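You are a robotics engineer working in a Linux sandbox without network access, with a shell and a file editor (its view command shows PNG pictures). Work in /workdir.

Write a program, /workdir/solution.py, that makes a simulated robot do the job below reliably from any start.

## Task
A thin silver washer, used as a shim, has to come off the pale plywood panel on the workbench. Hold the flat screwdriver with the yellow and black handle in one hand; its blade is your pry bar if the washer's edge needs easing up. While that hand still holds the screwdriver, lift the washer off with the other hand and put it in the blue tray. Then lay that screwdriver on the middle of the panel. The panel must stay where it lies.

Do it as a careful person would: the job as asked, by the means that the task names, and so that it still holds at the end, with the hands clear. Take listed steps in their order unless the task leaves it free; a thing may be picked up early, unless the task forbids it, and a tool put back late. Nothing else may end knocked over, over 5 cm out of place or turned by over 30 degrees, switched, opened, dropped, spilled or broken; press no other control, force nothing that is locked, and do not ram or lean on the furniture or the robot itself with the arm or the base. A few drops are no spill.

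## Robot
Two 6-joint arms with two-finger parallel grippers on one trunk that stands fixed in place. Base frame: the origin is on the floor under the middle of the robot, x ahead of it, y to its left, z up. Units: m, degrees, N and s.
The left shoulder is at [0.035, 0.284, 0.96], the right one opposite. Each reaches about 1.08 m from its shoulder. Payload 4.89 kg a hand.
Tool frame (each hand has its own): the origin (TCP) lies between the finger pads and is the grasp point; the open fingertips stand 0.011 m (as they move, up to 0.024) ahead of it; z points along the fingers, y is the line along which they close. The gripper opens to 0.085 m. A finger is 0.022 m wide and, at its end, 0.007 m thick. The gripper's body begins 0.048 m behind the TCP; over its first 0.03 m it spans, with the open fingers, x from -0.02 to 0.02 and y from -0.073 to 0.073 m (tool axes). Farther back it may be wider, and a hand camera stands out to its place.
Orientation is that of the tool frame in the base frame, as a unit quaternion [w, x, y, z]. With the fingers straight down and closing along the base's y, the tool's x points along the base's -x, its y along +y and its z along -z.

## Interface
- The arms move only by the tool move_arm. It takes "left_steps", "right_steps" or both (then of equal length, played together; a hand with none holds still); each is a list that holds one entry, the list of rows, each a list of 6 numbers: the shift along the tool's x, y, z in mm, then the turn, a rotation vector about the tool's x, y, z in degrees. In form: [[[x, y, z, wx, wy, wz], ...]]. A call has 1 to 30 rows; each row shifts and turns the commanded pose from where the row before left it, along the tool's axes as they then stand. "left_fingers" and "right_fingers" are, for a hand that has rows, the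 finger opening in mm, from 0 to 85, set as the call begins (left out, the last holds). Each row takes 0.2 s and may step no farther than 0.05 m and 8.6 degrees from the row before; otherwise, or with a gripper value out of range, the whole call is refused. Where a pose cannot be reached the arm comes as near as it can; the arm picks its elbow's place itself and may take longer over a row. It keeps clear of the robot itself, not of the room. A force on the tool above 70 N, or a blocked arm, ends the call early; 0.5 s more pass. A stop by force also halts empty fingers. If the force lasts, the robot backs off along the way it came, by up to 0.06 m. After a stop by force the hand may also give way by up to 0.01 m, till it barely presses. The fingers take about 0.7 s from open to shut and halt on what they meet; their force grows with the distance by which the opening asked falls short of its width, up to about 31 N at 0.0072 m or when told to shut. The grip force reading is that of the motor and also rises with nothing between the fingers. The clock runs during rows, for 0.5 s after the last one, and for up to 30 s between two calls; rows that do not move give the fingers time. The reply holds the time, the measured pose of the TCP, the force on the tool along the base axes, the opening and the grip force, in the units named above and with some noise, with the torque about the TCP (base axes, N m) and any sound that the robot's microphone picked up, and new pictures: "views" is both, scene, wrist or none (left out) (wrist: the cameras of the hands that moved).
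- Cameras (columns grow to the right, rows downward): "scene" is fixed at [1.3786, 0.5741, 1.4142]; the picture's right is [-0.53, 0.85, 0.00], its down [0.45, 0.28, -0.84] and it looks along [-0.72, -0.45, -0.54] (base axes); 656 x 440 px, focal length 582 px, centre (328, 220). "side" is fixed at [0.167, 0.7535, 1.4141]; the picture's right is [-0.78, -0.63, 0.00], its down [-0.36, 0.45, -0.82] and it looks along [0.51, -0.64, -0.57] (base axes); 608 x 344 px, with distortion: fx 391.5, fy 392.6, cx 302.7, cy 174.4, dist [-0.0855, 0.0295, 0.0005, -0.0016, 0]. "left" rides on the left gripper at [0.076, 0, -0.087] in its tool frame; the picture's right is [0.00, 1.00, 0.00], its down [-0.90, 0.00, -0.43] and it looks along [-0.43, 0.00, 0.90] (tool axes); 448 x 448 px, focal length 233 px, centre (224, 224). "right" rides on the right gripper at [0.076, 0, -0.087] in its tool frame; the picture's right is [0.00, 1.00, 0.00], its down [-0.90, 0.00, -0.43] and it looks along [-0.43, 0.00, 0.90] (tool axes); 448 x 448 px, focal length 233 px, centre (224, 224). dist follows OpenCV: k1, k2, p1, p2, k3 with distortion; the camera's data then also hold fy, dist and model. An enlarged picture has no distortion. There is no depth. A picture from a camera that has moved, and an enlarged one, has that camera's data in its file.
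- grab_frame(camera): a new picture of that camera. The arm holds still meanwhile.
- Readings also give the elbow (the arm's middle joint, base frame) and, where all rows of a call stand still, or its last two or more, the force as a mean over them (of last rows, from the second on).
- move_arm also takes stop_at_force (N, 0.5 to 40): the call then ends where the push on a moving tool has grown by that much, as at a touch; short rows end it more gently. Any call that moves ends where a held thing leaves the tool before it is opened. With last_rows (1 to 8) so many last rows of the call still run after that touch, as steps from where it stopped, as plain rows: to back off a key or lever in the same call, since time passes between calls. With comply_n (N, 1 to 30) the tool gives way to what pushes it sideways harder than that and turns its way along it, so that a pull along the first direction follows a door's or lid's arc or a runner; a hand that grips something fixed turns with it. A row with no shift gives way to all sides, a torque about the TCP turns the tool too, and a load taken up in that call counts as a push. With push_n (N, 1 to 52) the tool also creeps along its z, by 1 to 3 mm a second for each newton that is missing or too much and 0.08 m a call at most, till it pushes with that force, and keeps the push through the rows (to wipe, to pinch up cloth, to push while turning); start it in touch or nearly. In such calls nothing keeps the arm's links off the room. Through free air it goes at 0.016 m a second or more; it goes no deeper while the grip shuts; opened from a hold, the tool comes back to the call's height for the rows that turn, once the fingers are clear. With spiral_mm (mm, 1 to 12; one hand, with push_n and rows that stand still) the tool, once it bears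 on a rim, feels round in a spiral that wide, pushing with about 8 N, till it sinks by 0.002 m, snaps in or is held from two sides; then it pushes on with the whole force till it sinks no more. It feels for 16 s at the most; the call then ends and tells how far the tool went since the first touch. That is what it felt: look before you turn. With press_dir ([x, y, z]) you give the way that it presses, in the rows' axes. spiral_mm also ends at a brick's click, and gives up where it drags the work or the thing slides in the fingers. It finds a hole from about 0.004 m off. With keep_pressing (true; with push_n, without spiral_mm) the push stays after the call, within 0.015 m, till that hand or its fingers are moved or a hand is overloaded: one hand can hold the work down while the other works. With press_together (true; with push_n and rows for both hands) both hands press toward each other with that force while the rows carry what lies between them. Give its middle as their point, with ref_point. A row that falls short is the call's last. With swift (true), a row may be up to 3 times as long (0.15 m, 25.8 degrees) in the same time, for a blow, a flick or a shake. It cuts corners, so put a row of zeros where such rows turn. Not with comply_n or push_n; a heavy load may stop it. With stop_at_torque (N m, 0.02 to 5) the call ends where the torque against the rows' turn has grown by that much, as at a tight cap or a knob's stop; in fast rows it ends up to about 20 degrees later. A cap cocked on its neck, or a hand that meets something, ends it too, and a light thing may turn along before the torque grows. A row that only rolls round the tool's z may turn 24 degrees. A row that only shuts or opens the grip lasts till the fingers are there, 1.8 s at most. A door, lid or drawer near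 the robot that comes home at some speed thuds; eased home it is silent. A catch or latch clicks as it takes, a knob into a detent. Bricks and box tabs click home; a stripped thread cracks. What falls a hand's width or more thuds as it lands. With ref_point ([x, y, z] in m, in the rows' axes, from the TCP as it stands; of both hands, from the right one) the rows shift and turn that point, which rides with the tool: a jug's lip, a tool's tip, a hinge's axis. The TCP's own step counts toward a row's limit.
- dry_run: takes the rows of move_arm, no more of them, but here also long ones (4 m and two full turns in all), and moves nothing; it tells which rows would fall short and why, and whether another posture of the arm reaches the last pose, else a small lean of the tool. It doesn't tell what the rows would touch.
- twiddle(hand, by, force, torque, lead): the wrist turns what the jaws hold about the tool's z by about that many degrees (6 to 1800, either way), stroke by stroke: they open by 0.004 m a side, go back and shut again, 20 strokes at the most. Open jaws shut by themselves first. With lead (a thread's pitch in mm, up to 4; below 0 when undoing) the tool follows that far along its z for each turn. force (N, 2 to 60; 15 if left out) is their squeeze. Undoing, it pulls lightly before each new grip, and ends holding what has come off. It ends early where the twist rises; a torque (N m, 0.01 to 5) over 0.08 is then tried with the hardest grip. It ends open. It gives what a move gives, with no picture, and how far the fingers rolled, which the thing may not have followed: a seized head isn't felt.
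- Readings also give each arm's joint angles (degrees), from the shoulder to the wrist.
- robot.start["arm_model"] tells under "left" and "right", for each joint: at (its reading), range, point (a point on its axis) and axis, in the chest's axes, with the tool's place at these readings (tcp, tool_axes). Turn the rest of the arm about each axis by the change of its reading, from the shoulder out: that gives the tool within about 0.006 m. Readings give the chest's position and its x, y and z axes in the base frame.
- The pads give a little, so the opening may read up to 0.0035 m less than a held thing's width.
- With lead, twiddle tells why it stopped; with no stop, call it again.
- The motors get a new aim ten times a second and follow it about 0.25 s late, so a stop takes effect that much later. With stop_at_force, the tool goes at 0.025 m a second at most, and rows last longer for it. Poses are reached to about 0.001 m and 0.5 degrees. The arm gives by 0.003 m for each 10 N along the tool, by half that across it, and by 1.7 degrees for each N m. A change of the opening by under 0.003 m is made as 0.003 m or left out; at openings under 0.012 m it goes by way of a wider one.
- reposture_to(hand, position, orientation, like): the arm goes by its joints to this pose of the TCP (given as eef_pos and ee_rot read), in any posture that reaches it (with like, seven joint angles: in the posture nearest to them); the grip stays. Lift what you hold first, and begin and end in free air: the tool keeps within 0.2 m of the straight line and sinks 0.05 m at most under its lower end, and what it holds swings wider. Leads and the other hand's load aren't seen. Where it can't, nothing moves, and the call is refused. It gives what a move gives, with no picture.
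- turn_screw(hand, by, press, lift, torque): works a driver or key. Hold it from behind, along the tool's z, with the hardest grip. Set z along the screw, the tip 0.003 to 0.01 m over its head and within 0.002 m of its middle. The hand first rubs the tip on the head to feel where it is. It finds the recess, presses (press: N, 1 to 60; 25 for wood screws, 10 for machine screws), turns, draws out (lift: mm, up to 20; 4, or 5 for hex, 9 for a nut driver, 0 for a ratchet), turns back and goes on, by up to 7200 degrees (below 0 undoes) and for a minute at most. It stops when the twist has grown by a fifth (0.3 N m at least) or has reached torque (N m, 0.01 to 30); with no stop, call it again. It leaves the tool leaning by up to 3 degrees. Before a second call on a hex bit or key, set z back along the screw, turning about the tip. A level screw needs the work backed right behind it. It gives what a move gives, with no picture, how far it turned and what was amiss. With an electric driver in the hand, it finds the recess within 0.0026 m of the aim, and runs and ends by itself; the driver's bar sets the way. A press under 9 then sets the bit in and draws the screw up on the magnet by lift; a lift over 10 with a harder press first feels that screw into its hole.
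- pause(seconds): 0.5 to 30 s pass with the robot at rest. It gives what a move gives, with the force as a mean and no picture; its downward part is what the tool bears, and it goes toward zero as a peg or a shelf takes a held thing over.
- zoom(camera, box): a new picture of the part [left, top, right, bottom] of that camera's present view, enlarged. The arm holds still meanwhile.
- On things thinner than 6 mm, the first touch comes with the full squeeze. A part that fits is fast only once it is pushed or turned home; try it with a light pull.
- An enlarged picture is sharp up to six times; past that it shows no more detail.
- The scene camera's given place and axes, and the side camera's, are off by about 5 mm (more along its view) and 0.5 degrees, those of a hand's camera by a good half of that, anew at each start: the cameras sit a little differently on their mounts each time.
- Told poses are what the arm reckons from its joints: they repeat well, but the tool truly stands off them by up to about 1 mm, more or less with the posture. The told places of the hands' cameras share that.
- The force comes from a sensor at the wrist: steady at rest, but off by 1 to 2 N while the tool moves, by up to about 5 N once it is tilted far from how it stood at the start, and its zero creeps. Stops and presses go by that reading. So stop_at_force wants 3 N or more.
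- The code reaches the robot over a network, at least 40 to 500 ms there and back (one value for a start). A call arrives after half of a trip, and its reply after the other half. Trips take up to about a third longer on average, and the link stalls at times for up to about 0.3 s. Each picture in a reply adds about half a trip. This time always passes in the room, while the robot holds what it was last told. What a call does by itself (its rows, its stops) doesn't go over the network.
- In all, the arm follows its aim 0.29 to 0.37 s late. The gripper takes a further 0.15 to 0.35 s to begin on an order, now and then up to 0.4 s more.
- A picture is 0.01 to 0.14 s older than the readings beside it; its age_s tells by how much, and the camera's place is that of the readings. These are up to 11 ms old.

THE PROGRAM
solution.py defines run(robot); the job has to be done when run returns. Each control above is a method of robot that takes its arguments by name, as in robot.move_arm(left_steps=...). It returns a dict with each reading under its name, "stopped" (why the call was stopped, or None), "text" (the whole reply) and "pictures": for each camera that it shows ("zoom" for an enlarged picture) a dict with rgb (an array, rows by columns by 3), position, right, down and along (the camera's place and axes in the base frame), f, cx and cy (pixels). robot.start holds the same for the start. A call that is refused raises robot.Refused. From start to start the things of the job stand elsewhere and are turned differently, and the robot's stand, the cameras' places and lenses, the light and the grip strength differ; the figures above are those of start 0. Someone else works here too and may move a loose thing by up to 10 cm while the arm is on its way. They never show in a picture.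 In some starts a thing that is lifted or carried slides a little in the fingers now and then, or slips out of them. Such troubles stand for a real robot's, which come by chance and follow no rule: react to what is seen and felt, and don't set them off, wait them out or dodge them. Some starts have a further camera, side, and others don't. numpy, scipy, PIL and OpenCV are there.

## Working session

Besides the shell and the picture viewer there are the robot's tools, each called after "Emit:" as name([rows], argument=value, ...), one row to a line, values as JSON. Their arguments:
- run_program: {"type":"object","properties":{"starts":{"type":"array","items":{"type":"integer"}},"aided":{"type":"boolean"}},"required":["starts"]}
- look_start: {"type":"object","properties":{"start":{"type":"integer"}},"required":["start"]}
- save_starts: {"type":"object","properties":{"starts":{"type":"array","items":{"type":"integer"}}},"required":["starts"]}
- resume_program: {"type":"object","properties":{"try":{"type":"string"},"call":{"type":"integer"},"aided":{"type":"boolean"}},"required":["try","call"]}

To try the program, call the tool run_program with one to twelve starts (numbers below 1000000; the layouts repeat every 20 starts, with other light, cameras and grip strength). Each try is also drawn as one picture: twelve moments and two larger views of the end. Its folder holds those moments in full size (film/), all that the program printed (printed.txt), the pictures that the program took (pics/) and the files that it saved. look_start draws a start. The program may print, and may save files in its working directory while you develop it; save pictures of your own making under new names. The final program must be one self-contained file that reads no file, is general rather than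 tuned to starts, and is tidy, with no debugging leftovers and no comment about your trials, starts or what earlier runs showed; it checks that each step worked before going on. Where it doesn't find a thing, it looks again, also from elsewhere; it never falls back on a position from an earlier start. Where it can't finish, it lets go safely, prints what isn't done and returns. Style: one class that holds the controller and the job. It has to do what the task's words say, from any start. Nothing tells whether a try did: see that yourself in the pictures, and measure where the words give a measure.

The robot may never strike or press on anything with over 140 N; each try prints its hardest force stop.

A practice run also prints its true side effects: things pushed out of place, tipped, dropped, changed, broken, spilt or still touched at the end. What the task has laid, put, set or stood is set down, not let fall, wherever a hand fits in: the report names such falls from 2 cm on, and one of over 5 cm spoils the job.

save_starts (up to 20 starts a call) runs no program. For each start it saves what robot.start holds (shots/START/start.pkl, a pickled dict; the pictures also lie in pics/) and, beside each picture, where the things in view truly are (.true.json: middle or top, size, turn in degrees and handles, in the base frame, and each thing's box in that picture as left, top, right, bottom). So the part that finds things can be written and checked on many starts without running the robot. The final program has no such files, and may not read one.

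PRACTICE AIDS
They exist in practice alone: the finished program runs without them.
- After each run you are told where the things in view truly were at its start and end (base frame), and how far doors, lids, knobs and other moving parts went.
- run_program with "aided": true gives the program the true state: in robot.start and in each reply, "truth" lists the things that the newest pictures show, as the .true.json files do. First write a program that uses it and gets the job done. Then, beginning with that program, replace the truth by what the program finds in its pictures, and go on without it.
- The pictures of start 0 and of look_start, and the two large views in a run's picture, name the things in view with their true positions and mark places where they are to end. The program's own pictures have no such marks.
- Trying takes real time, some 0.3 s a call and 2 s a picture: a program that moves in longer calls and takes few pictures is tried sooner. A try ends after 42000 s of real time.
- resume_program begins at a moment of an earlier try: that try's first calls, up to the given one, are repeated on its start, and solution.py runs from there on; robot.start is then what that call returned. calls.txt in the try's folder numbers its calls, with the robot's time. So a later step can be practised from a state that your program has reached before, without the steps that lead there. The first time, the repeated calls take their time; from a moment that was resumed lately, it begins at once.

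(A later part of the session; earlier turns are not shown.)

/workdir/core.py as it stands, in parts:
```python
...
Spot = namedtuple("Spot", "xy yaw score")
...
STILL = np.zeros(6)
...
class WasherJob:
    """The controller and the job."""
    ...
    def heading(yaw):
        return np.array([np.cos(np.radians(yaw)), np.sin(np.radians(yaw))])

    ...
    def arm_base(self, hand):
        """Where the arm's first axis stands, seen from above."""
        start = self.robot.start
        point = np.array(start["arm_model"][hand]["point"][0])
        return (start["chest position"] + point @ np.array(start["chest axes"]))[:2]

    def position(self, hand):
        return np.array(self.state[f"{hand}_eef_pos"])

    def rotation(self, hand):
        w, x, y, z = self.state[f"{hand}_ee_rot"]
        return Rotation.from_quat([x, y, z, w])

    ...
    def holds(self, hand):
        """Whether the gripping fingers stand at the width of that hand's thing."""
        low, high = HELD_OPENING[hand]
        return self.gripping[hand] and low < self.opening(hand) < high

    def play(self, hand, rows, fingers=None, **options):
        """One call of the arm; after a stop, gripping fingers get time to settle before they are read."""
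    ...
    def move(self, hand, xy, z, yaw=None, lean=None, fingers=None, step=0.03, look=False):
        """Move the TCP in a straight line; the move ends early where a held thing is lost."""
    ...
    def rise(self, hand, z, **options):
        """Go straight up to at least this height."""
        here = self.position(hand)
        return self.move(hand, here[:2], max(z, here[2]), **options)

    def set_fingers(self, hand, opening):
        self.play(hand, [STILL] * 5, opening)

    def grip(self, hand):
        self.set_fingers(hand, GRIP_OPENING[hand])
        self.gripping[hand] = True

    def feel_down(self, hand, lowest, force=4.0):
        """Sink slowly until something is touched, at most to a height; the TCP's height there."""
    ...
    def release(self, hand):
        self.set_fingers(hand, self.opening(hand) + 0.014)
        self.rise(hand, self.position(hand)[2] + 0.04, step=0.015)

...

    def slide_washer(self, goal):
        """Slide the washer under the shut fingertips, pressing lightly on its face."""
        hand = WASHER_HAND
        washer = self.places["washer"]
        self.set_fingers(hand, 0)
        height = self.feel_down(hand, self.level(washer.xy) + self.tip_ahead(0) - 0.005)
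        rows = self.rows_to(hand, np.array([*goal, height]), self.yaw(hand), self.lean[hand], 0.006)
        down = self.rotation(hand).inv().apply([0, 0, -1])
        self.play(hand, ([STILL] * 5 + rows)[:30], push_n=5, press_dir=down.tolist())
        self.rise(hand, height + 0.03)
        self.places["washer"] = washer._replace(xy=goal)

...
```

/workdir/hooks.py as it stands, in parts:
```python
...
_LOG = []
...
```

Emit:
run_program(starts=[4,19,7], aided=true)

```text
start 4: the program ran to its end; ended at 136 s after 52 calls; force stops 0; side effects: none; picture: runs/008_start4/film.png
truly, at the start (base frame, m): flat screwdriver middle [0.679, 0.454, 0.765], turned -104.0 degrees; washer middle [0.764, 0.13, 0.762], turned -7.0 degrees; parts tray middle [0.675, -0.353, 0.763], turned 0.0 degrees; plywood back blank middle [0.76, -0.015, 0.755], turned 0.0 degrees; long screw middle [0.903, 0.398, 0.759], turned 27.0 degrees; spray bottle trigger middle [0.873, -0.35, 0.975], turned to -0.0 degrees (shut 0.0, open 20.0); castor middle [0.911, 0.272, 0.776], turned 80.0 degrees; long screw middle [0.914, 0.438, 0.759], turned 121.0 degrees; short screw middle [0.905, 0.48, 0.759], turned -50.0 degrees; parts tray middle [0.925, 0.44, 0.763], turned 90.0 degrees; third swivel hood of the base middle [0.937, 0.278, 0.776], turned to -0.0 degrees (shut 0.0, open 360.0); long screw middle [0.947, 0.398, 0.759], turned 74.0 degrees; long screw middle [0.95, 0.444, 0.759], turned 168.0 degrees; third twin wheel of the base middle [0.956, 0.282, 0.776], turned to 0.0 degrees (shut 0.0, open 360.0); short screw middle [0.939, 0.477, 0.759], turned -3.0 degrees
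truly, at the end (base frame, m): flat screwdriver middle [0.756, -0.015, 0.776], turned -91.0 degrees; washer middle [0.665, -0.348, 0.755], turned -47.0 degrees; parts tray middle [0.675, -0.353, 0.763], turned -1.0 degrees; plywood back blank middle [0.76, -0.015, 0.755], turned 0.0 degrees; spray bottle trigger middle [0.873, -0.35, 0.975], turned to -0.0 degrees (shut 0.0, open 20.0); castor middle [0.911, 0.272, 0.776], turned 80.0 degrees; spares drawer middle [0.785, 0.09, 0.625], slid to 0.0 (shut 0.0, open 0.36); third swivel hood of the base middle [0.937, 0.278, 0.776], turned to -0.0 degrees (shut 0.0, open 360.0); third twin wheel of the base middle [0.956, 0.282, 0.776], turned to 0.0 degrees (shut 0.0, open 360.0); castor middle [1.031, 0.258, 0.776], turned 100.0 degrees; fourth swivel hood of the base middle [1.053, 0.274, 0.776], turned to -0.0 degrees (shut 0.0, open 360.0); spray bottle middle [0.91, -0.35, 0.885], turned 0.0 degrees; long screw middle [0.903, 0.398, 0.759], turned 27.0 degrees; fourth twin wheel of the base middle [1.07, 0.284, 0.776], turned to 0.0 degrees (shut 0.0, open 360.0)
truly, parts that move: spray bottle trigger turns from 0 (shut) to 20 (open) degrees: -0 at the start, -0 to -0 on the way, -0 at the end; third swivel hood of the base turns from 0 (shut) to 360 (open) degrees: -0 at the start, -0 to -0 on the way, -0 at the end; third twin wheel of the base turns from 0 (shut) to 360 (open) degrees: 0 at the start, 0 to 0 on the way, 0 at the end; spares drawer slides from 0 (shut) to 360 (open) mm: 0 at the start, 0 to 0 on the way, 0 at the end; fourth swivel hood of the base turns from 0 (shut) to 360 (open) degrees: -0 at the start, -0 to -0 on the way, -0 at the end; fourth twin wheel of the base turns from 0 (shut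) to 360 (open) degrees: 0 at the start, 0 to 0 on the way, 0 at the end
Done: find the things
Done: pick up the screwdriver
Done: put the washer in the tray
Done: lay the screwdriver on the middle of the panel
lost 0 0 pinches 1 picks 1

start 19: the program ran to its end; ended at 133 s after 53 calls; force stops 0; side effects: none; picture: runs/008_start19/film.png
truly, at the start (base frame, m): flat screwdriver middle [0.78, 0.597, 0.765], turned -146.0 degrees; washer middle [0.853, -0.019, 0.762], turned -103.0 degrees; parts tray middle [0.756, -0.364, 0.763], turned -160.0 degrees; plywood back blank middle [0.81, -0.015, 0.755], turned 0.0 degrees; spray bottle trigger middle [0.923, -0.35, 0.975], turned to -0.0 degrees (shut 0.0, open 20.0); spray bottle middle [0.96, -0.35, 0.885], turned 0.0 degrees
truly, at the end (base frame, m): 
truly, parts that move: spray bottle trigger turns from 0 (shut) to 20 (open) degrees: -0 at the start, -0 to -0 on the way, -0 at the end; spares drawer slides from 0 (shut) to 360 (open) mm: 0 at the start, 0 to 0 on the way, 0 at the end; third swivel hood of the base turns from 0 (shut) to 360 (open) degrees: -0 at the start, -0 to -0 on the way, -0 at the end; third twin wheel of the base turns from 0 (shut) to 360 (open) degrees: 0 at the start, 0 to 0 on the way, 0 at the end; fourth swivel hood of the base turns from 0 (shut) to 360 (open) degrees: -0 at the start, -0 to -0 on the way, -0 at the end; fourth twin wheel of the base turns from 0 (shut) to 360 (open) degrees: 0 at the start, 0 to 0 on the way, 0 at the end
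Done: find the things
Done: pick up the screwdriver
Done: put the washer in the tray
Done: lay the screwdriver on the middle of the panel
lost 0 0 pinches 1 picks 1

start 7: the program ran to its end; ended at 145 s after 52 calls; force stops 0; side effects: none; picture: runs/008_start7/film.png
truly, at the start (base frame, m): flat screwdriver middle [0.739, 0.423, 0.765], turned 35.0 degrees; washer middle [0.852, -0.054, 0.762], turned 83.0 degrees; parts tray middle [0.78, -0.3, 0.763], turned 90.0 degrees; plywood back blank middle [0.81, 0.035, 0.755], turned 0.0 degrees; spray bottle trigger middle [0.923, -0.3, 0.975], turned to -0.0 degrees (shut 0.0, open 20.0)
truly, at the end (base frame, m): flat screwdriver middle [0.809, 0.028, 0.776], turned -89.0 degrees; washer middle [0.767, -0.297, 0.755], turned 81.0 degrees; parts tray middle [0.78, -0.3, 0.763], turned 90.0 degrees; plywood back blank middle [0.812, 0.035, 0.755], turned 0.0 degrees; spray bottle trigger middle [0.923, -0.3, 0.975], turned to -0.0 degrees (shut 0.0, open 20.0); castor middle [0.961, 0.322, 0.776], turned 80.0 degrees; spares drawer middle [0.835, 0.14, 0.625], slid to 0.0 (shut 0.0, open 0.36); third swivel hood of the base middle [0.987, 0.328, 0.776], turned to -0.0 degrees (shut 0.0, open 360.0); third twin wheel of the base middle [1.006, 0.332, 0.776], turned to 0.0 degrees (shut 0.0, open 360.0); castor middle [1.081, 0.308, 0.776], turned 100.0 degrees; fourth swivel hood of the base middle [1.103, 0.324, 0.776], turned to -0.0 degrees (shut 0.0, open 360.0); spray bottle middle [0.96, -0.3, 0.885], turned 0.0 degrees; long screw middle [0.953, 0.448, 0.759], turned 27.0 degrees; fourth twin wheel of the base middle [1.12, 0.334, 0.776], turned to 0.0 degrees (shut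 0.0, open 360.0); long screw middle [0.997, 0.448, 0.759], turned 74.0 degrees
truly, parts that move: spray bottle trigger turns from 0 (shut) to 20 (open) degrees: -0 at the start, -0 to -0 on the way, -0 at the end; spares drawer slides from 0 (shut) to 360 (open) mm: 0 at the start, 0 to 0 on the way, 0 at the end; third swivel hood of the base turns from 0 (shut) to 360 (open) degrees: -0 at the start, -0 to -0 on the way, -0 at the end; third twin wheel of the base turns from 0 (shut) to 360 (open) degrees: 0 at the start, 0 to 0 on the way, 0 at the end; fourth swivel hood of the base turns from 0 (shut) to 360 (open) degrees: -0 at the start, -0 to -0 on the way, -0 at the end; fourth twin wheel of the base turns from 0 (shut) to 360 (open) degrees: 0 at the start, 0 to 0 on the way, 0 at the end; tool drawer slides from 0 (shut) to 360 (open) mm: 0 at the start, 0 to 0 on the way, 0 at the end
Done: find the things
Done: pick up the screwdriver
Done: put the washer in the tray
Done: lay the screwdriver on the middle of the panel
lost 0 0 pinches 1 picks 1
```

```bash
cd /workdir && for s in 4 19 7; do grep -v "fit panel\|fit tray\|fit screw\| left \|bench" runs/008_start$s/log.txt | cut -c1-165 | sed -n '3,4p;8,23p'; echo; done
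```

```text
   8.6 right n=11 f=None [0.7643, 0.1303, 0.7878] yaw=38 F=[0.0, 0.6, 1.4] wL=0.0851 wR=0.0 TOUCH stopped in row 10 (right hand): the force on the tool changed by as
  13.6 right n=21 f=None [0.8389, 0.1881, 0.7896] yaw=38 F=[-1.7, -0.8, 6.5] wL=0.0851 wR=0.0   
SETUP [0.764 0.13  0.762] [[0.832, 0.183, 0.762]]
  31.1 right n=11 f=0.085 [0.666, -0.0698, 1.1013] yaw=0 F=[0.0, -0.1, 0.2] wL=0.0851 wR=0.0851   
   look right
      fit washer camz=1.174 lev=0.7612 half=0.16 [0.8303 0.1833] yaw=0.0 score=12.62 err [-1.7  0.3] dyaw 8.0 truth [0.832, 0.183, 0.762] tilt 0
  59.3 right n=15 f=0.085 [0.8303, 0.1836, 0.8713] yaw=38 F=[0.3, 0.6, 1.1] wL=0.0336 wR=0.0851   
      fit washer camz=0.917 lev=0.7612 half=0.13 [0.8313 0.1813] yaw=0.0 score=19.05 err [-0.7 -1.7] dyaw 8.0 truth [0.832, 0.183, 0.762] tilt 0
  61.9 right n= 5 f=0.034 [0.8313, 0.1813, 0.8023] yaw=38 F=[0.3, 0.7, 1.4] wL=0.0336 wR=0.0344   
      fit washer camz=0.849 lev=0.7612 half=0.03 [0.8323 0.1823] yaw=0.0 score=15.36 err [ 0.3 -0.7] dyaw 8.0 truth [0.832, 0.183, 0.762] tilt 0
  63.0 right n= 1 f=None [0.8329, 0.1823, 0.7982] yaw=38 F=[0.2, 0.5, 1.5] wL=0.0336 wR=0.0344   
  65.4 right n= 5 f=0 [0.8329, 0.1824, 0.7982] yaw=38 F=[0.1, 0.5, 1.4] wL=0.0336 wR=0.0   
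  67.9 right n=10 f=None [0.8324, 0.1824, 0.7874] yaw=38 F=[-0.4, 0.7, 2.0] wL=0.0336 wR=0.0 TOUCH stopped in row 9 (right hand): the force on the tool changed by as
  73.3 right n=23 f=None [0.7513, 0.1164, 0.7872] yaw=38 F=[1.5, 2.1, 4.1] wL=0.0336 wR=0.0   
  74.6 right n= 2 f=None [0.7504, 0.1166, 0.8157] yaw=38 F=[0.3, 0.9, 0.7] wL=0.0336 wR=0.0   
  76.4 right n= 5 f=0.085 [0.7506, 0.1167, 0.8806] yaw=38 F=[0.1, 0.8, 0.7] wL=0.0336 wR=0.0851   
      fit washer camz=0.927 lev=0.7612 half=0.08 [0.7514 0.1156] yaw=0.0 score=19.71 err [-0.6 -1.4] dyaw 10.0 truth [0.752, 0.117, 0.762] tilt 0
  78.8 right n= 6 f=0.085 [0.7513, 0.1149, 0.8717] yaw=40 F=[0.1, 0.0, 0.1] wL=0.0336 wR=0.0851   

   8.5 right n=11 f=None [0.8532, -0.0188, 0.7873] yaw=27 F=[0.5, -0.3, 0.7] wL=0.0853 wR=0.0 TOUCH stopped in row 10 (right hand): the force on the tool changed by 
  13.4 right n=21 f=None [0.9373, 0.0237, 0.7874] yaw=27 F=[-2.4, -1.5, 4.0] wL=0.0853 wR=0.0   
SETUP [ 0.853 -0.019  0.762] [[0.91, -0.055, 0.762]]
  31.3 right n=12 f=0.085 [0.7162, -0.0572, 1.0979] yaw=-0 F=[-0.6, -0.1, 0.0] wL=0.0853 wR=0.0853   
   look right
      fit washer camz=1.173 lev=0.7618 half=0.16 [ 0.907 -0.053] yaw=0.0 score=19.88 err [-3.  2.] dyaw -74.0 truth [0.91, -0.055, 0.762] tilt 0
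  59.6 right n=12 f=0.085 [0.907, -0.0529, 0.8718] yaw=23 F=[0.8, -0.3, -0.4] wL=0.0332 wR=0.0853   
      fit washer camz=0.920 lev=0.7618 half=0.13 [ 0.908 -0.055] yaw=0.0 score=22.43 err [-2.  0.] dyaw -74.0 truth [0.91, -0.055, 0.762] tilt 0
  62.8 right n= 5 f=0.034 [0.9082, -0.0551, 0.8029] yaw=23 F=[0.5, -0.4, -0.5] wL=0.0332 wR=0.034   
      fit washer camz=0.851 lev=0.7618 half=0.03 [ 0.908 -0.055] yaw=0.0 score=16.93 err [-2.  0.] dyaw -74.0 truth [0.91, -0.055, 0.762] tilt 0
  63.8 right n= 1 f=None [0.9077, -0.0542, 0.7991] yaw=23 F=[0.4, -0.4, 0.0] wL=0.0332 wR=0.034   
  66.2 right n= 5 f=0 [0.9083, -0.055, 0.7989] yaw=23 F=[0.7, -0.4, -0.3] wL=0.0332 wR=0.0   
  68.6 right n=10 f=None [0.9084, -0.055, 0.7874] yaw=23 F=[0.7, -0.5, 0.1] wL=0.0332 wR=0.0 TOUCH stopped in row 9 (right hand): the force on the tool changed by as
  72.1 right n=14 f=None [0.8638, -0.0718, 0.7875] yaw=23 F=[4.1, 2.2, 5.4] wL=0.0332 wR=0.0   
  73.1 right n= 1 f=None [0.8623, -0.073, 0.8136] yaw=23 F=[0.1, 0.1, -0.6] wL=0.0332 wR=0.0   
  74.0 right n= 1 f=None [0.864, -0.0719, 0.8177] yaw=23 F=[0.7, -0.2, -1.1] wL=0.0332 wR=0.0   
  75.8 right n= 5 f=0.085 [0.8642, -0.0717, 0.8805] yaw=23 F=[1.5, -0.5, -0.8] wL=0.0332 wR=0.0853   
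      fit washer camz=0.929 lev=0.7618 half=0.08 [ 0.827  -0.0439] yaw=0.0 score=16.77 err [-1.  -0.9] dyaw -52.0 truth [0.828, -0.043, 0.762] tilt 180

   8.9 right n=11 f=None [0.852, -0.0542, 0.787] yaw=25 F=[-0.3, -0.8, 2.4] wL=0.0851 wR=0.0 TOUCH stopped in row 10 (right hand): the force on the tool changed by a
  14.0 right n=21 f=None [0.938, -0.014, 0.7867] yaw=25 F=[-1.0, -1.4, 1.8] wL=0.0851 wR=0.0   
SETUP [ 0.852 -0.054  0.762] [[0.875, 0.012, 0.762]]
  33.0 right n=14 f=0.085 [0.7033, -0.0114, 1.1019] yaw=-0 F=[-0.5, -1.1, 0.1] wL=0.0851 wR=0.0851   
   look right
      fit washer camz=1.174 lev=0.7615 half=0.16 [0.873  0.0103] yaw=0.0 score=16.39 err [-2.  -1.7] dyaw 89.0 truth [0.875, 0.012, 0.762] tilt 0
  66.6 right n=12 f=0.085 [0.8729, 0.0105, 0.8713] yaw=28 F=[-0.3, -0.4, 1.5] wL=0.0337 wR=0.0851   
      fit washer camz=0.918 lev=0.7615 half=0.13 [0.874  0.0113] yaw=0.0 score=19.02 err [-1.  -0.7] dyaw 89.0 truth [0.875, 0.012, 0.762] tilt 0
  69.3 right n= 5 f=0.034 [0.874, 0.0114, 0.8029] yaw=28 F=[-0.7, -0.5, 1.9] wL=0.0337 wR=0.0341   
      fit washer camz=0.849 lev=0.7615 half=0.03 [0.873  0.0113] yaw=0.0 score=13.71 err [-2.  -0.7] dyaw 89.0 truth [0.875, 0.012, 0.762] tilt 0
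  70.7 right n= 1 f=None [0.8725, 0.0108, 0.7988] yaw=28 F=[-0.2, -0.1, 1.2] wL=0.0337 wR=0.0341   
  73.2 right n= 5 f=0 [0.8725, 0.0108, 0.7987] yaw=28 F=[-0.1, -0.2, 1.3] wL=0.0337 wR=0.0   
  75.9 right n=10 f=None [0.8729, 0.011, 0.7868] yaw=28 F=[0.2, -0.2, 2.0] wL=0.0337 wR=0.0 TOUCH stopped in row 10 (right hand): the force on the tool changed by as
  79.4 right n=13 f=None [0.8321, -0.0065, 0.7868] yaw=28 F=[2.9, 1.1, 5.4] wL=0.0337 wR=0.0   
  80.7 right n= 2 f=None [0.831, -0.0072, 0.8154] yaw=28 F=[0.0, 0.0, 0.3] wL=0.0337 wR=0.0   
  82.6 right n= 5 f=0.085 [0.8317, -0.0073, 0.8803] yaw=28 F=[0.0, -0.1, 0.4] wL=0.0337 wR=0.0851   
      fit washer camz=0.927 lev=0.7615 half=0.08 [ 0.849  -0.0462] yaw=0.0 score=15.74 err [-2.  -0.2] dyaw 68.0 truth [0.851, -0.046, 0.762] tilt 180
  85.3 right n= 6 f=0.085 [0.8486, -0.0463, 0.8719] yaw=30 F=[0.1, -0.2, 0.5] wL=0.0337 wR=0.0851   
```

View /workdir/runs/008_start19/film.png

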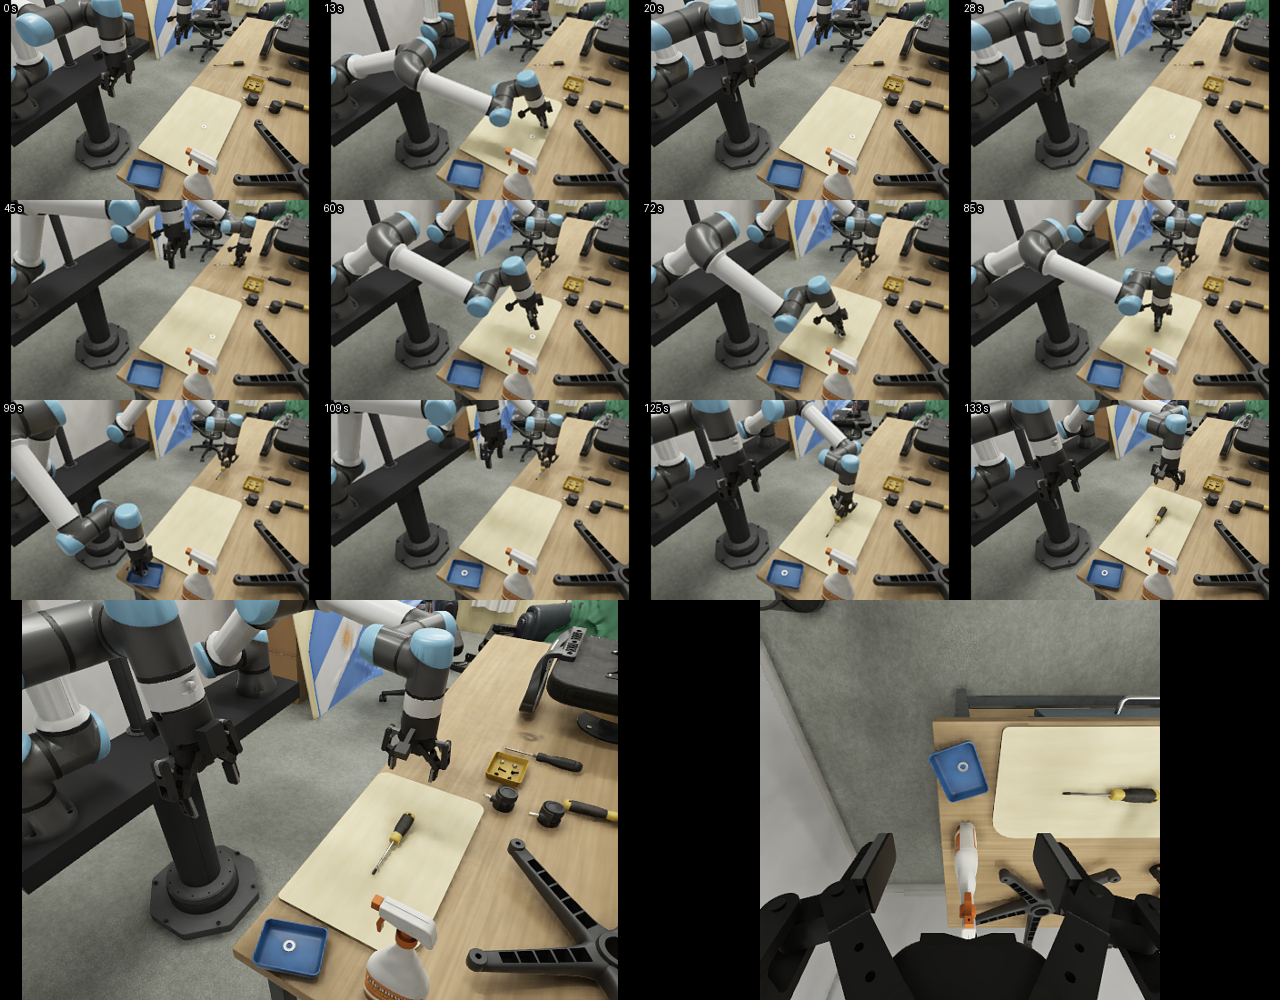

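```bash
cd /workdir && sed -i 's/def slide_washer(self, goal):/def slide_washer(self, goal, opening=0.010, push=4):/; s/        self.set_fingers(hand, 0)\n//' core.py && python3 - <<'EOF'
s = open('/workdir/core.py').read()
s = s.replace('''        self.set_fingers(hand, 0)
        height = self.feel_down''', '''        self.set_fingers(hand, opening)
        height = self.feel_down''').replace("push_n=5", "push_n=push")
open('/workdir/core.py', 'w').write(s)
EOF
cat > exp3.py <<'EOF'

def run(robot):
    j = WasherJob(robot); j.bench = 0.761
    T = lambda st, n: [t for t in st["truth"] if t["name"] == n][0]
    W = np.array(T(robot.start, "washer")["centre"])[:2]
    rng = np.random.default_rng(1)
    for rep in range(3):
      for opening, push in ((0.010, 4), (0.013, 4), (0.007, 4), (0.010, 6)):
        x, y = W - j.arm_base("right"); yaw = np.degrees(np.arctan2(y, x)); d = np.hypot(x, y)
        off = rng.uniform(-0.002, 0.002, 2)
        j.move("right", W + off, 0.80, yaw, 25.0, fingers=0.034)
        j.places["washer"] = Spot(W, 0, 0)
        goal = W + (0.07 if d < 0.9 else -0.07) * j.heading(yaw)
        n = len(_LOG)
        j.slide_washer(goal + off, opening, push)
        j.rise("right", 0.87, fingers=0.085, look=True)
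        t = T(j.state, "washer"); W = np.array(t["centre"])[:2]
        print(opening, push, "out" if d < 0.9 else "in ", (off * 1000).round(1), "miss", ((W - goal) * 1000).round(0), t["tilt"], T(j.state, "plywood back blank")["centre"][:2], _LOG[n + 1].split("]")[0][-6:], _LOG[n + 2].split("F=")[1][:40])
EOF
cat core.py hooks.py exp3.py > solution.py; python3 -c "import solution"
```

```text
(no output)
```

Emit:
run_program(starts=[19,7], aided=true)

```text
start 19: the program ran to its end; ended at 168 s after 74 calls; force stops 0; side effects: washer was dragged, not carried; picture: runs/009_start19/film.png
truly, at the start (base frame, m): flat screwdriver middle [0.78, 0.597, 0.765], turned -146.0 degrees; washer middle [0.853, -0.019, 0.762], turned -103.0 degrees; parts tray middle [0.756, -0.364, 0.763], turned -160.0 degrees; plywood back blank middle [0.81, -0.015, 0.755], turned 0.0 degrees; spray bottle trigger middle [0.923, -0.35, 0.975], turned to -0.0 degrees (shut 0.0, open 20.0); spray bottle middle [0.96, -0.35, 0.885], turned 0.0 degrees
truly, at the end (base frame, m): flat screwdriver middle [0.78, 0.597, 0.765], turned -146.0 degrees; washer middle [0.905, 0.005, 0.762], turned -94.0 degrees; parts tray middle [0.756, -0.364, 0.763], turned -160.0 degrees; plywood back blank middle [0.809, -0.016, 0.755], turned 0.0 degrees; spares drawer middle [0.835, 0.09, 0.625], slid to 0.0 (shut 0.0, open 0.36); castor middle [0.961, 0.272, 0.776], turned 80.0 degrees; third swivel hood of the base middle [0.987, 0.278, 0.776], turned to -0.0 degrees (shut 0.0, open 360.0); third twin wheel of the base middle [1.006, 0.282, 0.776], turned to 0.0 degrees (shut 0.0, open 360.0); castor middle [1.081, 0.258, 0.776], turned 100.0 degrees; fourth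 swivel hood of the base middle [1.103, 0.274, 0.776], turned to -0.0 degrees (shut 0.0, open 360.0); fourth twin wheel of the base middle [1.12, 0.284, 0.776], turned to 0.0 degrees (shut 0.0, open 360.0); spray bottle middle [0.96, -0.35, 0.885], turned 0.0 degrees; spray bottle trigger middle [0.923, -0.35, 0.975], turned to -0.0 degrees (shut 0.0, open 20.0); five-star base middle [1.305, -0.08, 0.789], turned 0.0 degrees; long screw middle [0.953, 0.398, 0.759], turned 27.0 degrees; long screw middle [0.997, 0.398, 0.759], turned 74.0 degrees
truly, parts that move: spray bottle trigger turns from 0 (shut) to 20 (open) degrees: -0 at the start, -0 to -0 on the way, -0 at the end; spares drawer slides from 0 (shut) to 360 (open) mm: 0 at the start, 0 to 0 on the way, 0 at the end; third swivel hood of the base turns from 0 (shut) to 360 (open) degrees: -0 at the start, -0 to -0 on the way, -0 at the end; third twin wheel of the base turns from 0 (shut) to 360 (open) degrees: 0 at the start, 0 to 0 on the way, 0 at the end; fourth swivel hood of the base turns from 0 (shut) to 360 (open) degrees: -0 at the start, -0 to -0 on the way, -0 at the end; fourth twin wheel of the base turns from 0 (shut) to 360 (open) degrees: 0 at the start, 0 to 0 on the way, 0 at the end
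0.01 4 out [0.  1.8] miss [-5. -5.] 0 [0.81, -0.015] 0.7905 [-1.1, -1.1, 3.7] wL=0.0853 wR=0.0104   
0.013 4 in  [-1.4  1.8] miss [30. 13.] 0 [0.81, -0.015] 0.7902 [2.2, 1.9, 3.1] wL=0.0853 wR=0.0124   
0.007 4 in  [-0.8 -0.3] miss [38. 19.] 0 [0.809, -0.015] 0.7905 [2.8, 1.2, 3.0] wL=0.0853 wR=0.0064   
0.01 6 out [ 1.3 -0.4] miss [-4. -1.] 0 [0.809, -0.015] 0.7904 [-1.1, -0.9, 5.7] wL=0.0853 wR=0.0096   
0.01 4 in  [ 0.2 -1.9] miss [34. 16.] 0 [0.809, -0.015] 0.7905 [2.3, 0.6, 3.8] wL=0.0853 wR=0.01   
0.013 4 in  [1.  0.2] miss [31. 15.] 0 [0.809, -0.016] 0.7903 [4.1, 2.1, 5.0] wL=0.0853 wR=0.0136   
0.007 4 out [-0.7  1.2] miss [-10.  -4.] 0 [0.809, -0.016] 0.7903 [-0.5, -0.5, 3.2] wL=0.0853 wR=0.0064   
0.01 6 in  [-0.8 -0.2] miss [31. 15.] 0 [0.809, -0.016] 0.7906 [3.8, 1.8, 4.7] wL=0.0853 wR=0.0096   
0.01 4 in  [-1.5 -0.4] miss [31. 15.] 0 [0.809, -0.016] 0.7903 [3.5, 2.0, 4.2] wL=0.0853 wR=0.0096   
0.013 4 out [-1.2 -1. ] miss [-23. -11.] 0 [0.809, -0.015] 0.7905 [-1.3, -1.2, 2.7] wL=0.0853 wR=0.0136   
0.007 4 in  [ 1.  -0.9] miss [28. 14.] 0 [0.809, -0.016] 0.7903 [2.9, 1.2, 2.9] wL=0.0853 wR=0.0064   
0.01 6 out [-0.1  1.9] miss [-2. -1.] 0 [0.809, -0.016] 0.7905 [-1.9, -1.7, 6.7] wL=0.0853 wR=0.0104

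start 7: the program ran to its end; ended at 182 s after 72 calls; force stops 0; side effects: washer was dragged, not carried; picture: runs/009_start7/film.png
truly, at the start (base frame, m): flat screwdriver middle [0.739, 0.423, 0.765], turned 35.0 degrees; washer middle [0.852, -0.054, 0.762], turned 83.0 degrees; parts tray middle [0.78, -0.3, 0.763], turned 90.0 degrees; plywood back blank middle [0.81, 0.035, 0.755], turned 0.0 degrees; spray bottle trigger middle [0.923, -0.3, 0.975], turned to -0.0 degrees (shut 0.0, open 20.0)
truly, at the end (base frame, m): flat screwdriver middle [0.739, 0.423, 0.765], turned 35.0 degrees; washer middle [0.944, -0.06, 0.762], turned 81.0 degrees; parts tray middle [0.78, -0.3, 0.763], turned 90.0 degrees; plywood back blank middle [0.812, 0.035, 0.755], turned 0.0 degrees; spray bottle middle [0.96, -0.3, 0.885], turned 0.0 degrees; spray bottle trigger middle [0.923, -0.3, 0.975], turned to -0.0 degrees (shut 0.0, open 20.0); spares drawer middle [0.835, 0.14, 0.625], slid to 0.0 (shut 0.0, open 0.36); five-star base middle [1.305, -0.03, 0.789], turned 0.0 degrees; castor middle [0.961, 0.322, 0.776], turned 80.0 degrees; third swivel hood of the base middle [0.987, 0.328, 0.776], turned to -0.0 degrees (shut 0.0, open 360.0); castor middle [1.081, 0.308, 0.776], turned 100.0 degrees; third twin wheel of the base middle [1.006, 0.332, 0.776], turned to 0.0 degrees (shut 0.0, open 360.0); fourth swivel hood of the base middle [1.103, 0.324, 0.776], turned to -0.0 degrees (shut 0.0, open 360.0); fourth twin wheel of the base middle [1.12, 0.334, 0.776], turned to 0.0 degrees (shut 0.0, open 360.0)
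truly, parts that move: spray bottle trigger turns from 0 (shut) to 20 (open) degrees: -0 at the start, -0 to -0 on the way, -0 at the end; spares drawer slides from 0 (shut) to 360 (open) mm: 0 at the start, 0 to 0 on the way, 0 at the end; third swivel hood of the base turns from 0 (shut) to 360 (open) degrees: -0 at the start, -0 to -0 on the way, -0 at the end; third twin wheel of the base turns from 0 (shut) to 360 (open) degrees: 0 at the start, 0 to 0 on the way, 0 at the end; fourth swivel hood of the base turns from 0 (shut) to 360 (open) degrees: -0 at the start, -0 to -0 on the way, -0 at the end; fourth twin wheel of the base turns from 0 (shut) to 360 (open) degrees: 0 at the start, 0 to 0 on the way, 0 at the end
0.01 4 out [0.  1.8] miss [ -8. -47.] 0 [0.811, 0.035] 0.7874 [-2.6, -1.3, 4.2] wL=0.0851 wR=0.0097   
0.013 4 in  [-1.4  1.8] miss [46. 19.] 0 [0.811, 0.035] 0.7898 [2.2, 0.3, 4.4] wL=0.0851 wR=0.0132   
0.007 4 out [-0.8 -0.3] miss [-44. -19.] 0 [0.811, 0.035] 0.7898 [-2.0, -0.7, 2.8] wL=0.0851 wR=0.0068   
0.01 6 in  [ 1.3 -0.4] miss [9. 4.] 0 [0.811, 0.035] 0.7898 [0.8, 0.3, 5.5] wL=0.0851 wR=0.0103   
0.01 4 out [ 0.2 -1.9] miss [-39. -15.] 0 [0.812, 0.035] 0.7896 [-2.3, -1.3, 4.0] wL=0.0851 wR=0.0103   
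0.013 4 out [1.  0.2] miss [-51. -21.] 0 [0.812, 0.035] , 0.79 [-1.5, -0.8, 4.4] wL=0.0851 wR=0.0132   
0.007 4 in  [-0.7  1.2] miss [50. 21.] 0 [0.812, 0.035] 0.7899 [2.2, 0.6, 4.1] wL=0.0851 wR=0.0077   
0.01 6 out [-0.8 -0.2] miss [-3. -3.] 0 [0.812, 0.035] 0.7897 [-0.8, -0.9, 6.3] wL=0.0851 wR=0.0092   
0.01 4 in  [-1.5 -0.4] miss [57. 24.] 0 [0.812, 0.035] 0.7897 [2.1, 1.5, 4.9] wL=0.0851 wR=0.0097   
0.013 4 in  [-1.2 -1. ] miss [48. 19.] 0 [0.812, 0.035] 0.7897 [1.8, 0.3, 3.4] wL=0.0851 wR=0.0128   
0.007 4 in  [ 1.  -0.9] miss [32. 12.] 0 [0.812, 0.035] 0.7901 [0.4, -0.3, 0.7] wL=0.0851 wR=0.0077   
0.01 6 out [-0.1  1.9] miss [-4. -2.] 0 [0.812, 0.035] 0.7899 [-2.6, -1.7, 7.8] wL=0.0851 wR=0.0103
```

```bash
cd /workdir && cat > exp4.py <<'EOF'

def run(robot):
    j = WasherJob(robot); j.bench = 0.761; h = "right"
    T = lambda st, n: [t for t in st["truth"] if t["name"] == n][0]
    W = np.array(T(robot.start, "washer")["centre"])[:2]
    j.move(h, W, 0.86, 0.0, 0.0)
    j.move(h, W, 0.86, 0.0, 0.0, look=True); W = np.array(T(j.state, "washer")["centre"])[:2]
    for lean in (6, 12, 16, 20):
      for delta in (-0.001, 0.001, 0.003, 0.005, 0.007):
        yaw = 25.0; t = np.radians(lean)
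        xy = W - (0.0238 * np.sin(t) - 0.011 * np.cos(t) + delta) * j.heading(yaw)
        j.move(h, xy, 0.797, yaw, lean, fingers=0.034)
        z = j.feel_down(h, 0.775)
        j.play(h, [[*j.rotation(h).inv().apply([0, 0, -1.5]), 0, 0, 0], STILL])
        j.grip(h); s = f"z={z:.4f} closed z={j.position(h)[2]:.4f} w={j.opening(h)}"
        res = "closeFAIL"
        if j.holds(h):
            j.rise(h, 0.812, step=0.01); res = "liftFAIL"
            if j.holds(h):
                j.move(h, xy + (0, -0.06), 0.812); 
                if j.holds(h): j.move(h, xy, 0.812)
                res = "OK" if j.holds(h) else "carryFAIL"
                if j.holds(h): j.feel_down(h, 0.775)
        j.release(h); j.play(h, [STILL], views="wrist")
        tt = T(j.state, "washer"); W2 = np.array(tt["centre"])[:2]
        print(lean, delta, s, res, ((W2 - W) * 1000).round(0), tt["tilt"]); W = W2
EOF
cat core.py hooks.py exp4.py > solution.py; python3 -c "import solution"
```

```text
(no output)
```

Emit:
run_program(starts=[0,4], aided=true)

```text
start 0: the program crashed; ended at 68 s after 39 calls; force stops 1, the hardest at 70 N; side effects: washer is still touched; picture: runs/010_start0/film.png
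truly, at the start (base frame, m): flat screwdriver middle [0.701, 0.473, 0.765], turned 88.0 degrees; washer middle [0.83, -0.18, 0.762], turned 85.0 degrees; parts tray middle [0.73, -0.4, 0.763], turned 90.0 degrees; plywood back blank middle [0.76, -0.065, 0.755], turned 0.0 degrees; spray bottle trigger middle [0.873, -0.4, 0.975], turned to -0.0 degrees (shut 0.0, open 20.0); castor middle [0.911, 0.222, 0.776], turned 80.0 degrees; third swivel hood of the base middle [0.937, 0.228, 0.776], turned to -0.0 degrees (shut 0.0, open 360.0); spray bottle middle [0.91, -0.4, 0.885], turned 0.0 degrees; third twin wheel of the base middle [0.956, 0.232, 0.776], turned to 0.0 degrees (shut 0.0, open 360.0); long screw middle [0.903, 0.348, 0.759], turned 27.0 degrees
truly, at the end (base frame, m): flat screwdriver middle [0.701, 0.473, 0.765], turned 88.0 degrees; washer middle [0.862, -0.12, 0.763], turned 101.0 degrees; parts tray middle [0.73, -0.4, 0.763], turned 90.0 degrees; plywood back blank middle [0.76, -0.065, 0.755], turned 0.0 degrees; spares drawer middle [0.785, 0.04, 0.625], slid to 0.0 (shut 0.0, open 0.36); spray bottle middle [0.91, -0.4, 0.885], turned 0.0 degrees; spray bottle trigger middle [0.873, -0.4, 0.975], turned to -0.0 degrees (shut 0.0, open 20.0); castor middle [0.911, 0.222, 0.776], turned 80.0 degrees; third swivel hood of the base middle [0.937, 0.228, 0.776], turned to -0.0 degrees (shut 0.0, open 360.0); third twin wheel of the base middle [0.956, 0.232, 0.776], turned to 0.0 degrees (shut 0.0, open 360.0); five-star base middle [1.255, -0.13, 0.789], turned 0.0 degrees; castor middle [1.031, 0.208, 0.776], turned 100.0 degrees; fourth swivel hood of the base middle [1.053, 0.224, 0.776], turned to -0.0 degrees (shut 0.0, open 360.0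); fourth twin wheel of the base middle [1.07, 0.234, 0.776], turned to 0.0 degrees (shut 0.0, open 360.0); long screw middle [0.903, 0.348, 0.759], turned 27.0 degrees
truly, parts that move: spray bottle trigger turns from 0 (shut) to 20 (open) degrees: -0 at the start, -0 to -0 on the way, -0 at the end; third swivel hood of the base turns from 0 (shut) to 360 (open) degrees: -0 at the start, -0 to -0 on the way, -0 at the end; third twin wheel of the base turns from 0 (shut) to 360 (open) degrees: 0 at the start, 0 to 0 on the way, 0 at the end; spares drawer slides from 0 (shut) to 360 (open) mm: 0 at the start, 0 to 0 on the way, 0 at the end; fourth swivel hood of the base turns from 0 (shut) to 360 (open) degrees: -0 at the start, -0 to -0 on the way, -0 at the end; fourth twin wheel of the base turns from 0 (shut) to 360 (open) degrees: 0 at the start, 0 to 0 on the way, 0 at the end
6 -0.001 z=0.7848 closed z=0.7858 w=0.0215 closeFAIL [29. 61.] 0
6 0.001 z=0.7855 closed z=0.7859 w=0.0241 OK [3. 1.] 0
6 0.003 z=0.7854 closed z=0.7858 w=0.0235 OK [ 1. -1.] 0
Traceback (most recent call last):
  File "solution.py", line 790, in run
    j.rise(h, 0.812, step=0.01); res = "liftFAIL"
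    ~~~~~~^^^^^^^^^^^^^^^^^^^^^
  File "solution.py", line 201, in rise
    return self.move(hand, here[:2], max(z, here[2]), **options)
           ~~~~~~~~~^^^^^^^^^^^^^^^^^^^^^^^^^^^^^^^^^^^^^^^^^^^^
  File "solution.py", line 196, in move
    raise RuntimeError(f"the {hand} hand did not get to {point.round(3)}: {self.state['stopped']}")
RuntimeError: the right hand did not get to [ 0.866 -0.118  0.812]: stopped in row 2 (right hand): the force on the tool passed its limit at 70 N (the readings are from after the stop); the commanded pose is now the measured one

start 4: the program ran to its end; ended at 400 s after 224 calls; force stops 0; side effects: none; picture: runs/010_start4/film.png
truly, at the start (base frame, m): flat screwdriver middle [0.679, 0.454, 0.765], turned -104.0 degrees; washer middle [0.764, 0.13, 0.762], turned -7.0 degrees; parts tray middle [0.675, -0.353, 0.763], turned 0.0 degrees; plywood back blank middle [0.76, -0.015, 0.755], turned 0.0 degrees; long screw middle [0.903, 0.398, 0.759], turned 27.0 degrees; spray bottle trigger middle [0.873, -0.35, 0.975], turned to -0.0 degrees (shut 0.0, open 20.0); castor middle [0.911, 0.272, 0.776], turned 80.0 degrees; long screw middle [0.914, 0.438, 0.759], turned 121.0 degrees; short screw middle [0.905, 0.48, 0.759], turned -50.0 degrees; parts tray middle [0.925, 0.44, 0.763], turned 90.0 degrees; third swivel hood of the base middle [0.937, 0.278, 0.776], turned to -0.0 degrees (shut 0.0, open 360.0); long screw middle [0.947, 0.398, 0.759], turned 74.0 degrees; long screw middle [0.95, 0.444, 0.759], turned 168.0 degrees; third twin wheel of the base middle [0.956, 0.282, 0.776], turned to 0.0 degrees (shut 0.0, open 360.0); short screw middle [0.939, 0.477, 0.759], turned -3.0 degrees
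truly, at the end (base frame, m): flat screwdriver middle [0.679, 0.454, 0.765], turned -104.0 degrees; washer middle [0.752, 0.151, 0.762], turned 11.0 degrees; parts tray middle [0.675, -0.353, 0.763], turned 0.0 degrees; plywood back blank middle [0.76, -0.015, 0.755], turned 0.0 degrees; spares drawer middle [0.785, 0.09, 0.625], slid to 0.0 (shut 0.0, open 0.36); castor middle [0.911, 0.272, 0.776], turned 80.0 degrees; third swivel hood of the base middle [0.937, 0.278, 0.776], turned to -0.0 degrees (shut 0.0, open 360.0); third twin wheel of the base middle [0.956, 0.282, 0.776], turned to 0.0 degrees (shut 0.0, open 360.0); long screw middle [0.903, 0.398, 0.759], turned 27.0 degrees; castor middle [1.031, 0.258, 0.776], turned 100.0 degrees; long screw middle [0.947, 0.398, 0.759], turned 74.0 degrees; fourth swivel hood of the base middle [1.053, 0.274, 0.776], turned to -0.0 degrees (shut 0.0, open 360.0); long screw middle [0.914, 0.438, 0.759], turned 121.0 degrees; parts tray middle [0.925, 0.44, 0.763], turned 90.0 degrees; fourth twin wheel of the base middle [1.07, 0.284, 0.776], turned to 0.0 degrees (shut 0.0, open 360.0); long screw middle [0.95, 0.444, 0.759], turned 168.0 degrees
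truly, parts that move: spray bottle trigger turns from 0 (shut) to 20 (open) degrees: -0 at the start, -0 to -0 on the way, -0 at the end; third swivel hood of the base turns from 0 (shut) to 360 (open) degrees: -0 at the start, -0 to -0 on the way, -0 at the end; third twin wheel of the base turns from 0 (shut) to 360 (open) degrees: 0 at the start, 0 to 0 on the way, 0 at the end; spares drawer slides from 0 (shut) to 360 (open) mm: 0 at the start, 0 to 0 on the way, 0 at the end; fourth swivel hood of the base turns from 0 (shut) to 360 (open) degrees: -0 at the start, -0 to -0 on the way, -0 at the end; fourth twin wheel of the base turns from 0 (shut) to 360 (open) degrees: 0 at the start, 0 to 0 on the way, 0 at the end
6 -0.001 z=0.7854 closed z=0.7861 w=0.0208 closeFAIL [-21.  -2.] 0
6 0.001 z=0.7852 closed z=0.7860 w=0.0232 OK [0. 0.] 0
6 0.003 z=0.7853 closed z=0.7860 w=0.0237 OK [1. 0.] 0
6 0.005 z=0.7851 closed z=0.7860 w=0.0232 OK [2. 1.] 0
6 0.007 z=0.7852 closed z=0.7861 w=0.0232 OK [1. 1.] 0
12 -0.001 z=0.7861 closed z=0.7868 w=0.0232 OK [1. 0.] 0
12 0.001 z=0.7860 closed z=0.7869 w=0.0232 OK [-1.  0.] 0
12 0.003 z=0.7859 closed z=0.7869 w=0.0232 OK [2. 1.] 0
12 0.005 z=0.7862 closed z=0.7868 w=0.0232 OK [-1.  0.] 0
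12 0.007 z=0.7859 closed z=0.7867 w=0.0227 OK [0. 0.] 0
16 -0.001 z=0.7865 closed z=0.7871 w=0.0232 OK [1. 1.] 0
16 0.001 z=0.7867 closed z=0.7870 w=0.0232 OK [0. 0.] 0
16 0.003 z=0.7863 closed z=0.7869 w=0.0232 OK [0. 0.] 0
16 0.005 z=0.7863 closed z=0.7869 w=0.0232 OK [0. 1.] 0
16 0.007 z=0.7862 closed z=0.7870 w=0.0224 liftFAIL [-1.  6.] 0
20 -0.001 z=0.7868 closed z=0.7871 w=0.0237 OK [0. 0.] 0
20 0.001 z=0.7864 closed z=0.7873 w=0.0232 OK [1. 0.] 0
20 0.003 z=0.7865 closed z=0.7873 w=0.0232 OK [1. 0.] 0
20 0.005 z=0.7867 closed z=0.7899 w=0.0211 closeFAIL [ 0. 11.] 0
20 0.007 z=0.7865 closed z=0.7873 w=0.0211 closeFAIL [2. 1.] 0
```

```bash
cd /workdir; cut -c1-260 runs/010_start0/log.txt | tail -22; ls runs/010_start0/film | tr '\n' ' '; tail -5 runs/010_start0/calls.txt
```

```text
  28.3 right n= 3 f=None [0.866, -0.1762, 0.8121] yaw=25 F=[-0.2, -0.3, -0.5] wL=0.0853 wR=0.0241   
  29.6 right n= 3 f=None [0.8653, -0.1158, 0.8117] yaw=25 F=[0.1, 0.0, -0.6] wL=0.0853 wR=0.0241   
  32.0 right n=19 f=None [0.8656, -0.1158, 0.7933] yaw=25 F=[-0.9, -0.3, 1.0] wL=0.0853 wR=0.0212 TOUCH stopped in row 11 (right hand): the held thing left the tool; the commanded pose is now the measured one 
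  35.2 right n= 5 f=0.0352 [0.8657, -0.1158, 0.7933] yaw=25 F=[-0.6, -0.1, 0.7] wL=0.0853 wR=0.0351   
  36.5 right n= 3 f=None [0.8655, -0.1158, 0.8338] yaw=25 F=[0.4, -0.4, -0.6] wL=0.0853 wR=0.0351   
  37.5 right n= 1 f=None [0.8653, -0.1157, 0.8331] yaw=25 F=[0.6, -0.1, -0.6] wL=0.0853 wR=0.0351   
  39.0 right n= 4 f=0.034 [0.8678, -0.1159, 0.7976] yaw=25 F=[-0.3, -0.3, -1.4] wL=0.0853 wR=0.0351   
  41.5 right n=12 f=None [0.8674, -0.1157, 0.7854] yaw=25 F=[-0.9, -0.2, 0.2] wL=0.0853 wR=0.0293 TOUCH stopped in row 10 (right hand): the force on the tool changed by as much as was asked; the commanded pose now  
  42.6 right n= 2 f=None [0.8672, -0.1158, 0.7849] yaw=25 F=[-1.7, -0.4, 2.8] wL=0.0853 wR=0.0345   
  45.1 right n= 5 f=0.021 [0.8673, -0.1157, 0.7858] yaw=25 F=[-1.2, -1.0, 5.6] wL=0.0853 wR=0.0235   
  46.5 right n= 3 f=None [0.867, -0.1159, 0.8094] yaw=25 F=[0.5, -0.4, -1.0] wL=0.0853 wR=0.0235   
  47.6 right n= 2 f=None [0.8669, -0.175, 0.8122] yaw=25 F=[0.0, 0.2, -0.8] wL=0.0853 wR=0.0235   
  48.7 right n= 2 f=None [0.8675, -0.1164, 0.8125] yaw=25 F=[0.0, -1.4, -0.3] wL=0.0853 wR=0.0235   
  52.5 right n=19 f=None [0.8676, -0.1161, 0.7858] yaw=25 F=[-0.1, -0.3, 0.7] wL=0.0853 wR=0.0235 TOUCH stopped in row 16 (right hand): the force on the tool changed by as much as was asked; the commanded pose now  
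  55.7 right n= 5 f=0.0375 [0.8676, -0.1161, 0.7858] yaw=25 F=[0.1, 0.2, -0.6] wL=0.0853 wR=0.0377   
  57.0 right n= 3 f=None [0.8673, -0.1159, 0.8256] yaw=25 F=[-1.0, 0.3, -0.5] wL=0.0853 wR=0.0377   
  58.0 right n= 1 f=None [0.8673, -0.1158, 0.8256] yaw=25 F=[-1.3, 0.6, -0.7] wL=0.0853 wR=0.0377   
  60.0 right n= 3 f=0.034 [0.8662, -0.1179, 0.7974] yaw=25 F=[0.0, -0.3, -0.2] wL=0.0853 wR=0.0336   
  62.5 right n=12 f=None [0.8661, -0.1179, 0.7853] yaw=25 F=[-0.5, -0.9, -0.4] wL=0.0853 wR=0.0336 TOUCH stopped in row 10 (right hand): the force on the tool changed by as much as was asked; the commanded pose now  
  63.6 right n= 2 f=None [0.8662, -0.1179, 0.7852] yaw=25 F=[-1.6, -1.1, 3.3] wL=0.0853 wR=0.0336   
  65.7 right n= 5 f=0.021 [0.8661, -0.1177, 0.7859] yaw=25 F=[-1.5, -1.0, 5.6] wL=0.0853 wR=0.0232   
  66.6 right n= 3 f=None [0.8657, -0.1176, 0.7862] yaw=25 F=[-0.8, -0.4, -0.7] wL=0.0853 wR=0.0232  stopped in row 2 (right hand): the force on the tool passed its limit at 70 N (the readings are from after the 
00_0s.png 01_7s.png 02_13s.png 03_20s.png 04_26s.png 05_32s.png 06_43s.png 07_49s.png 08_56s.png 09_62s.png 10_68s.png 11_68s.png 35 62.5 s move_arm
36 63.6 s move_arm
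37 65.7 s move_arm
38 66.6 s move_arm
39 67.7 s pause
```

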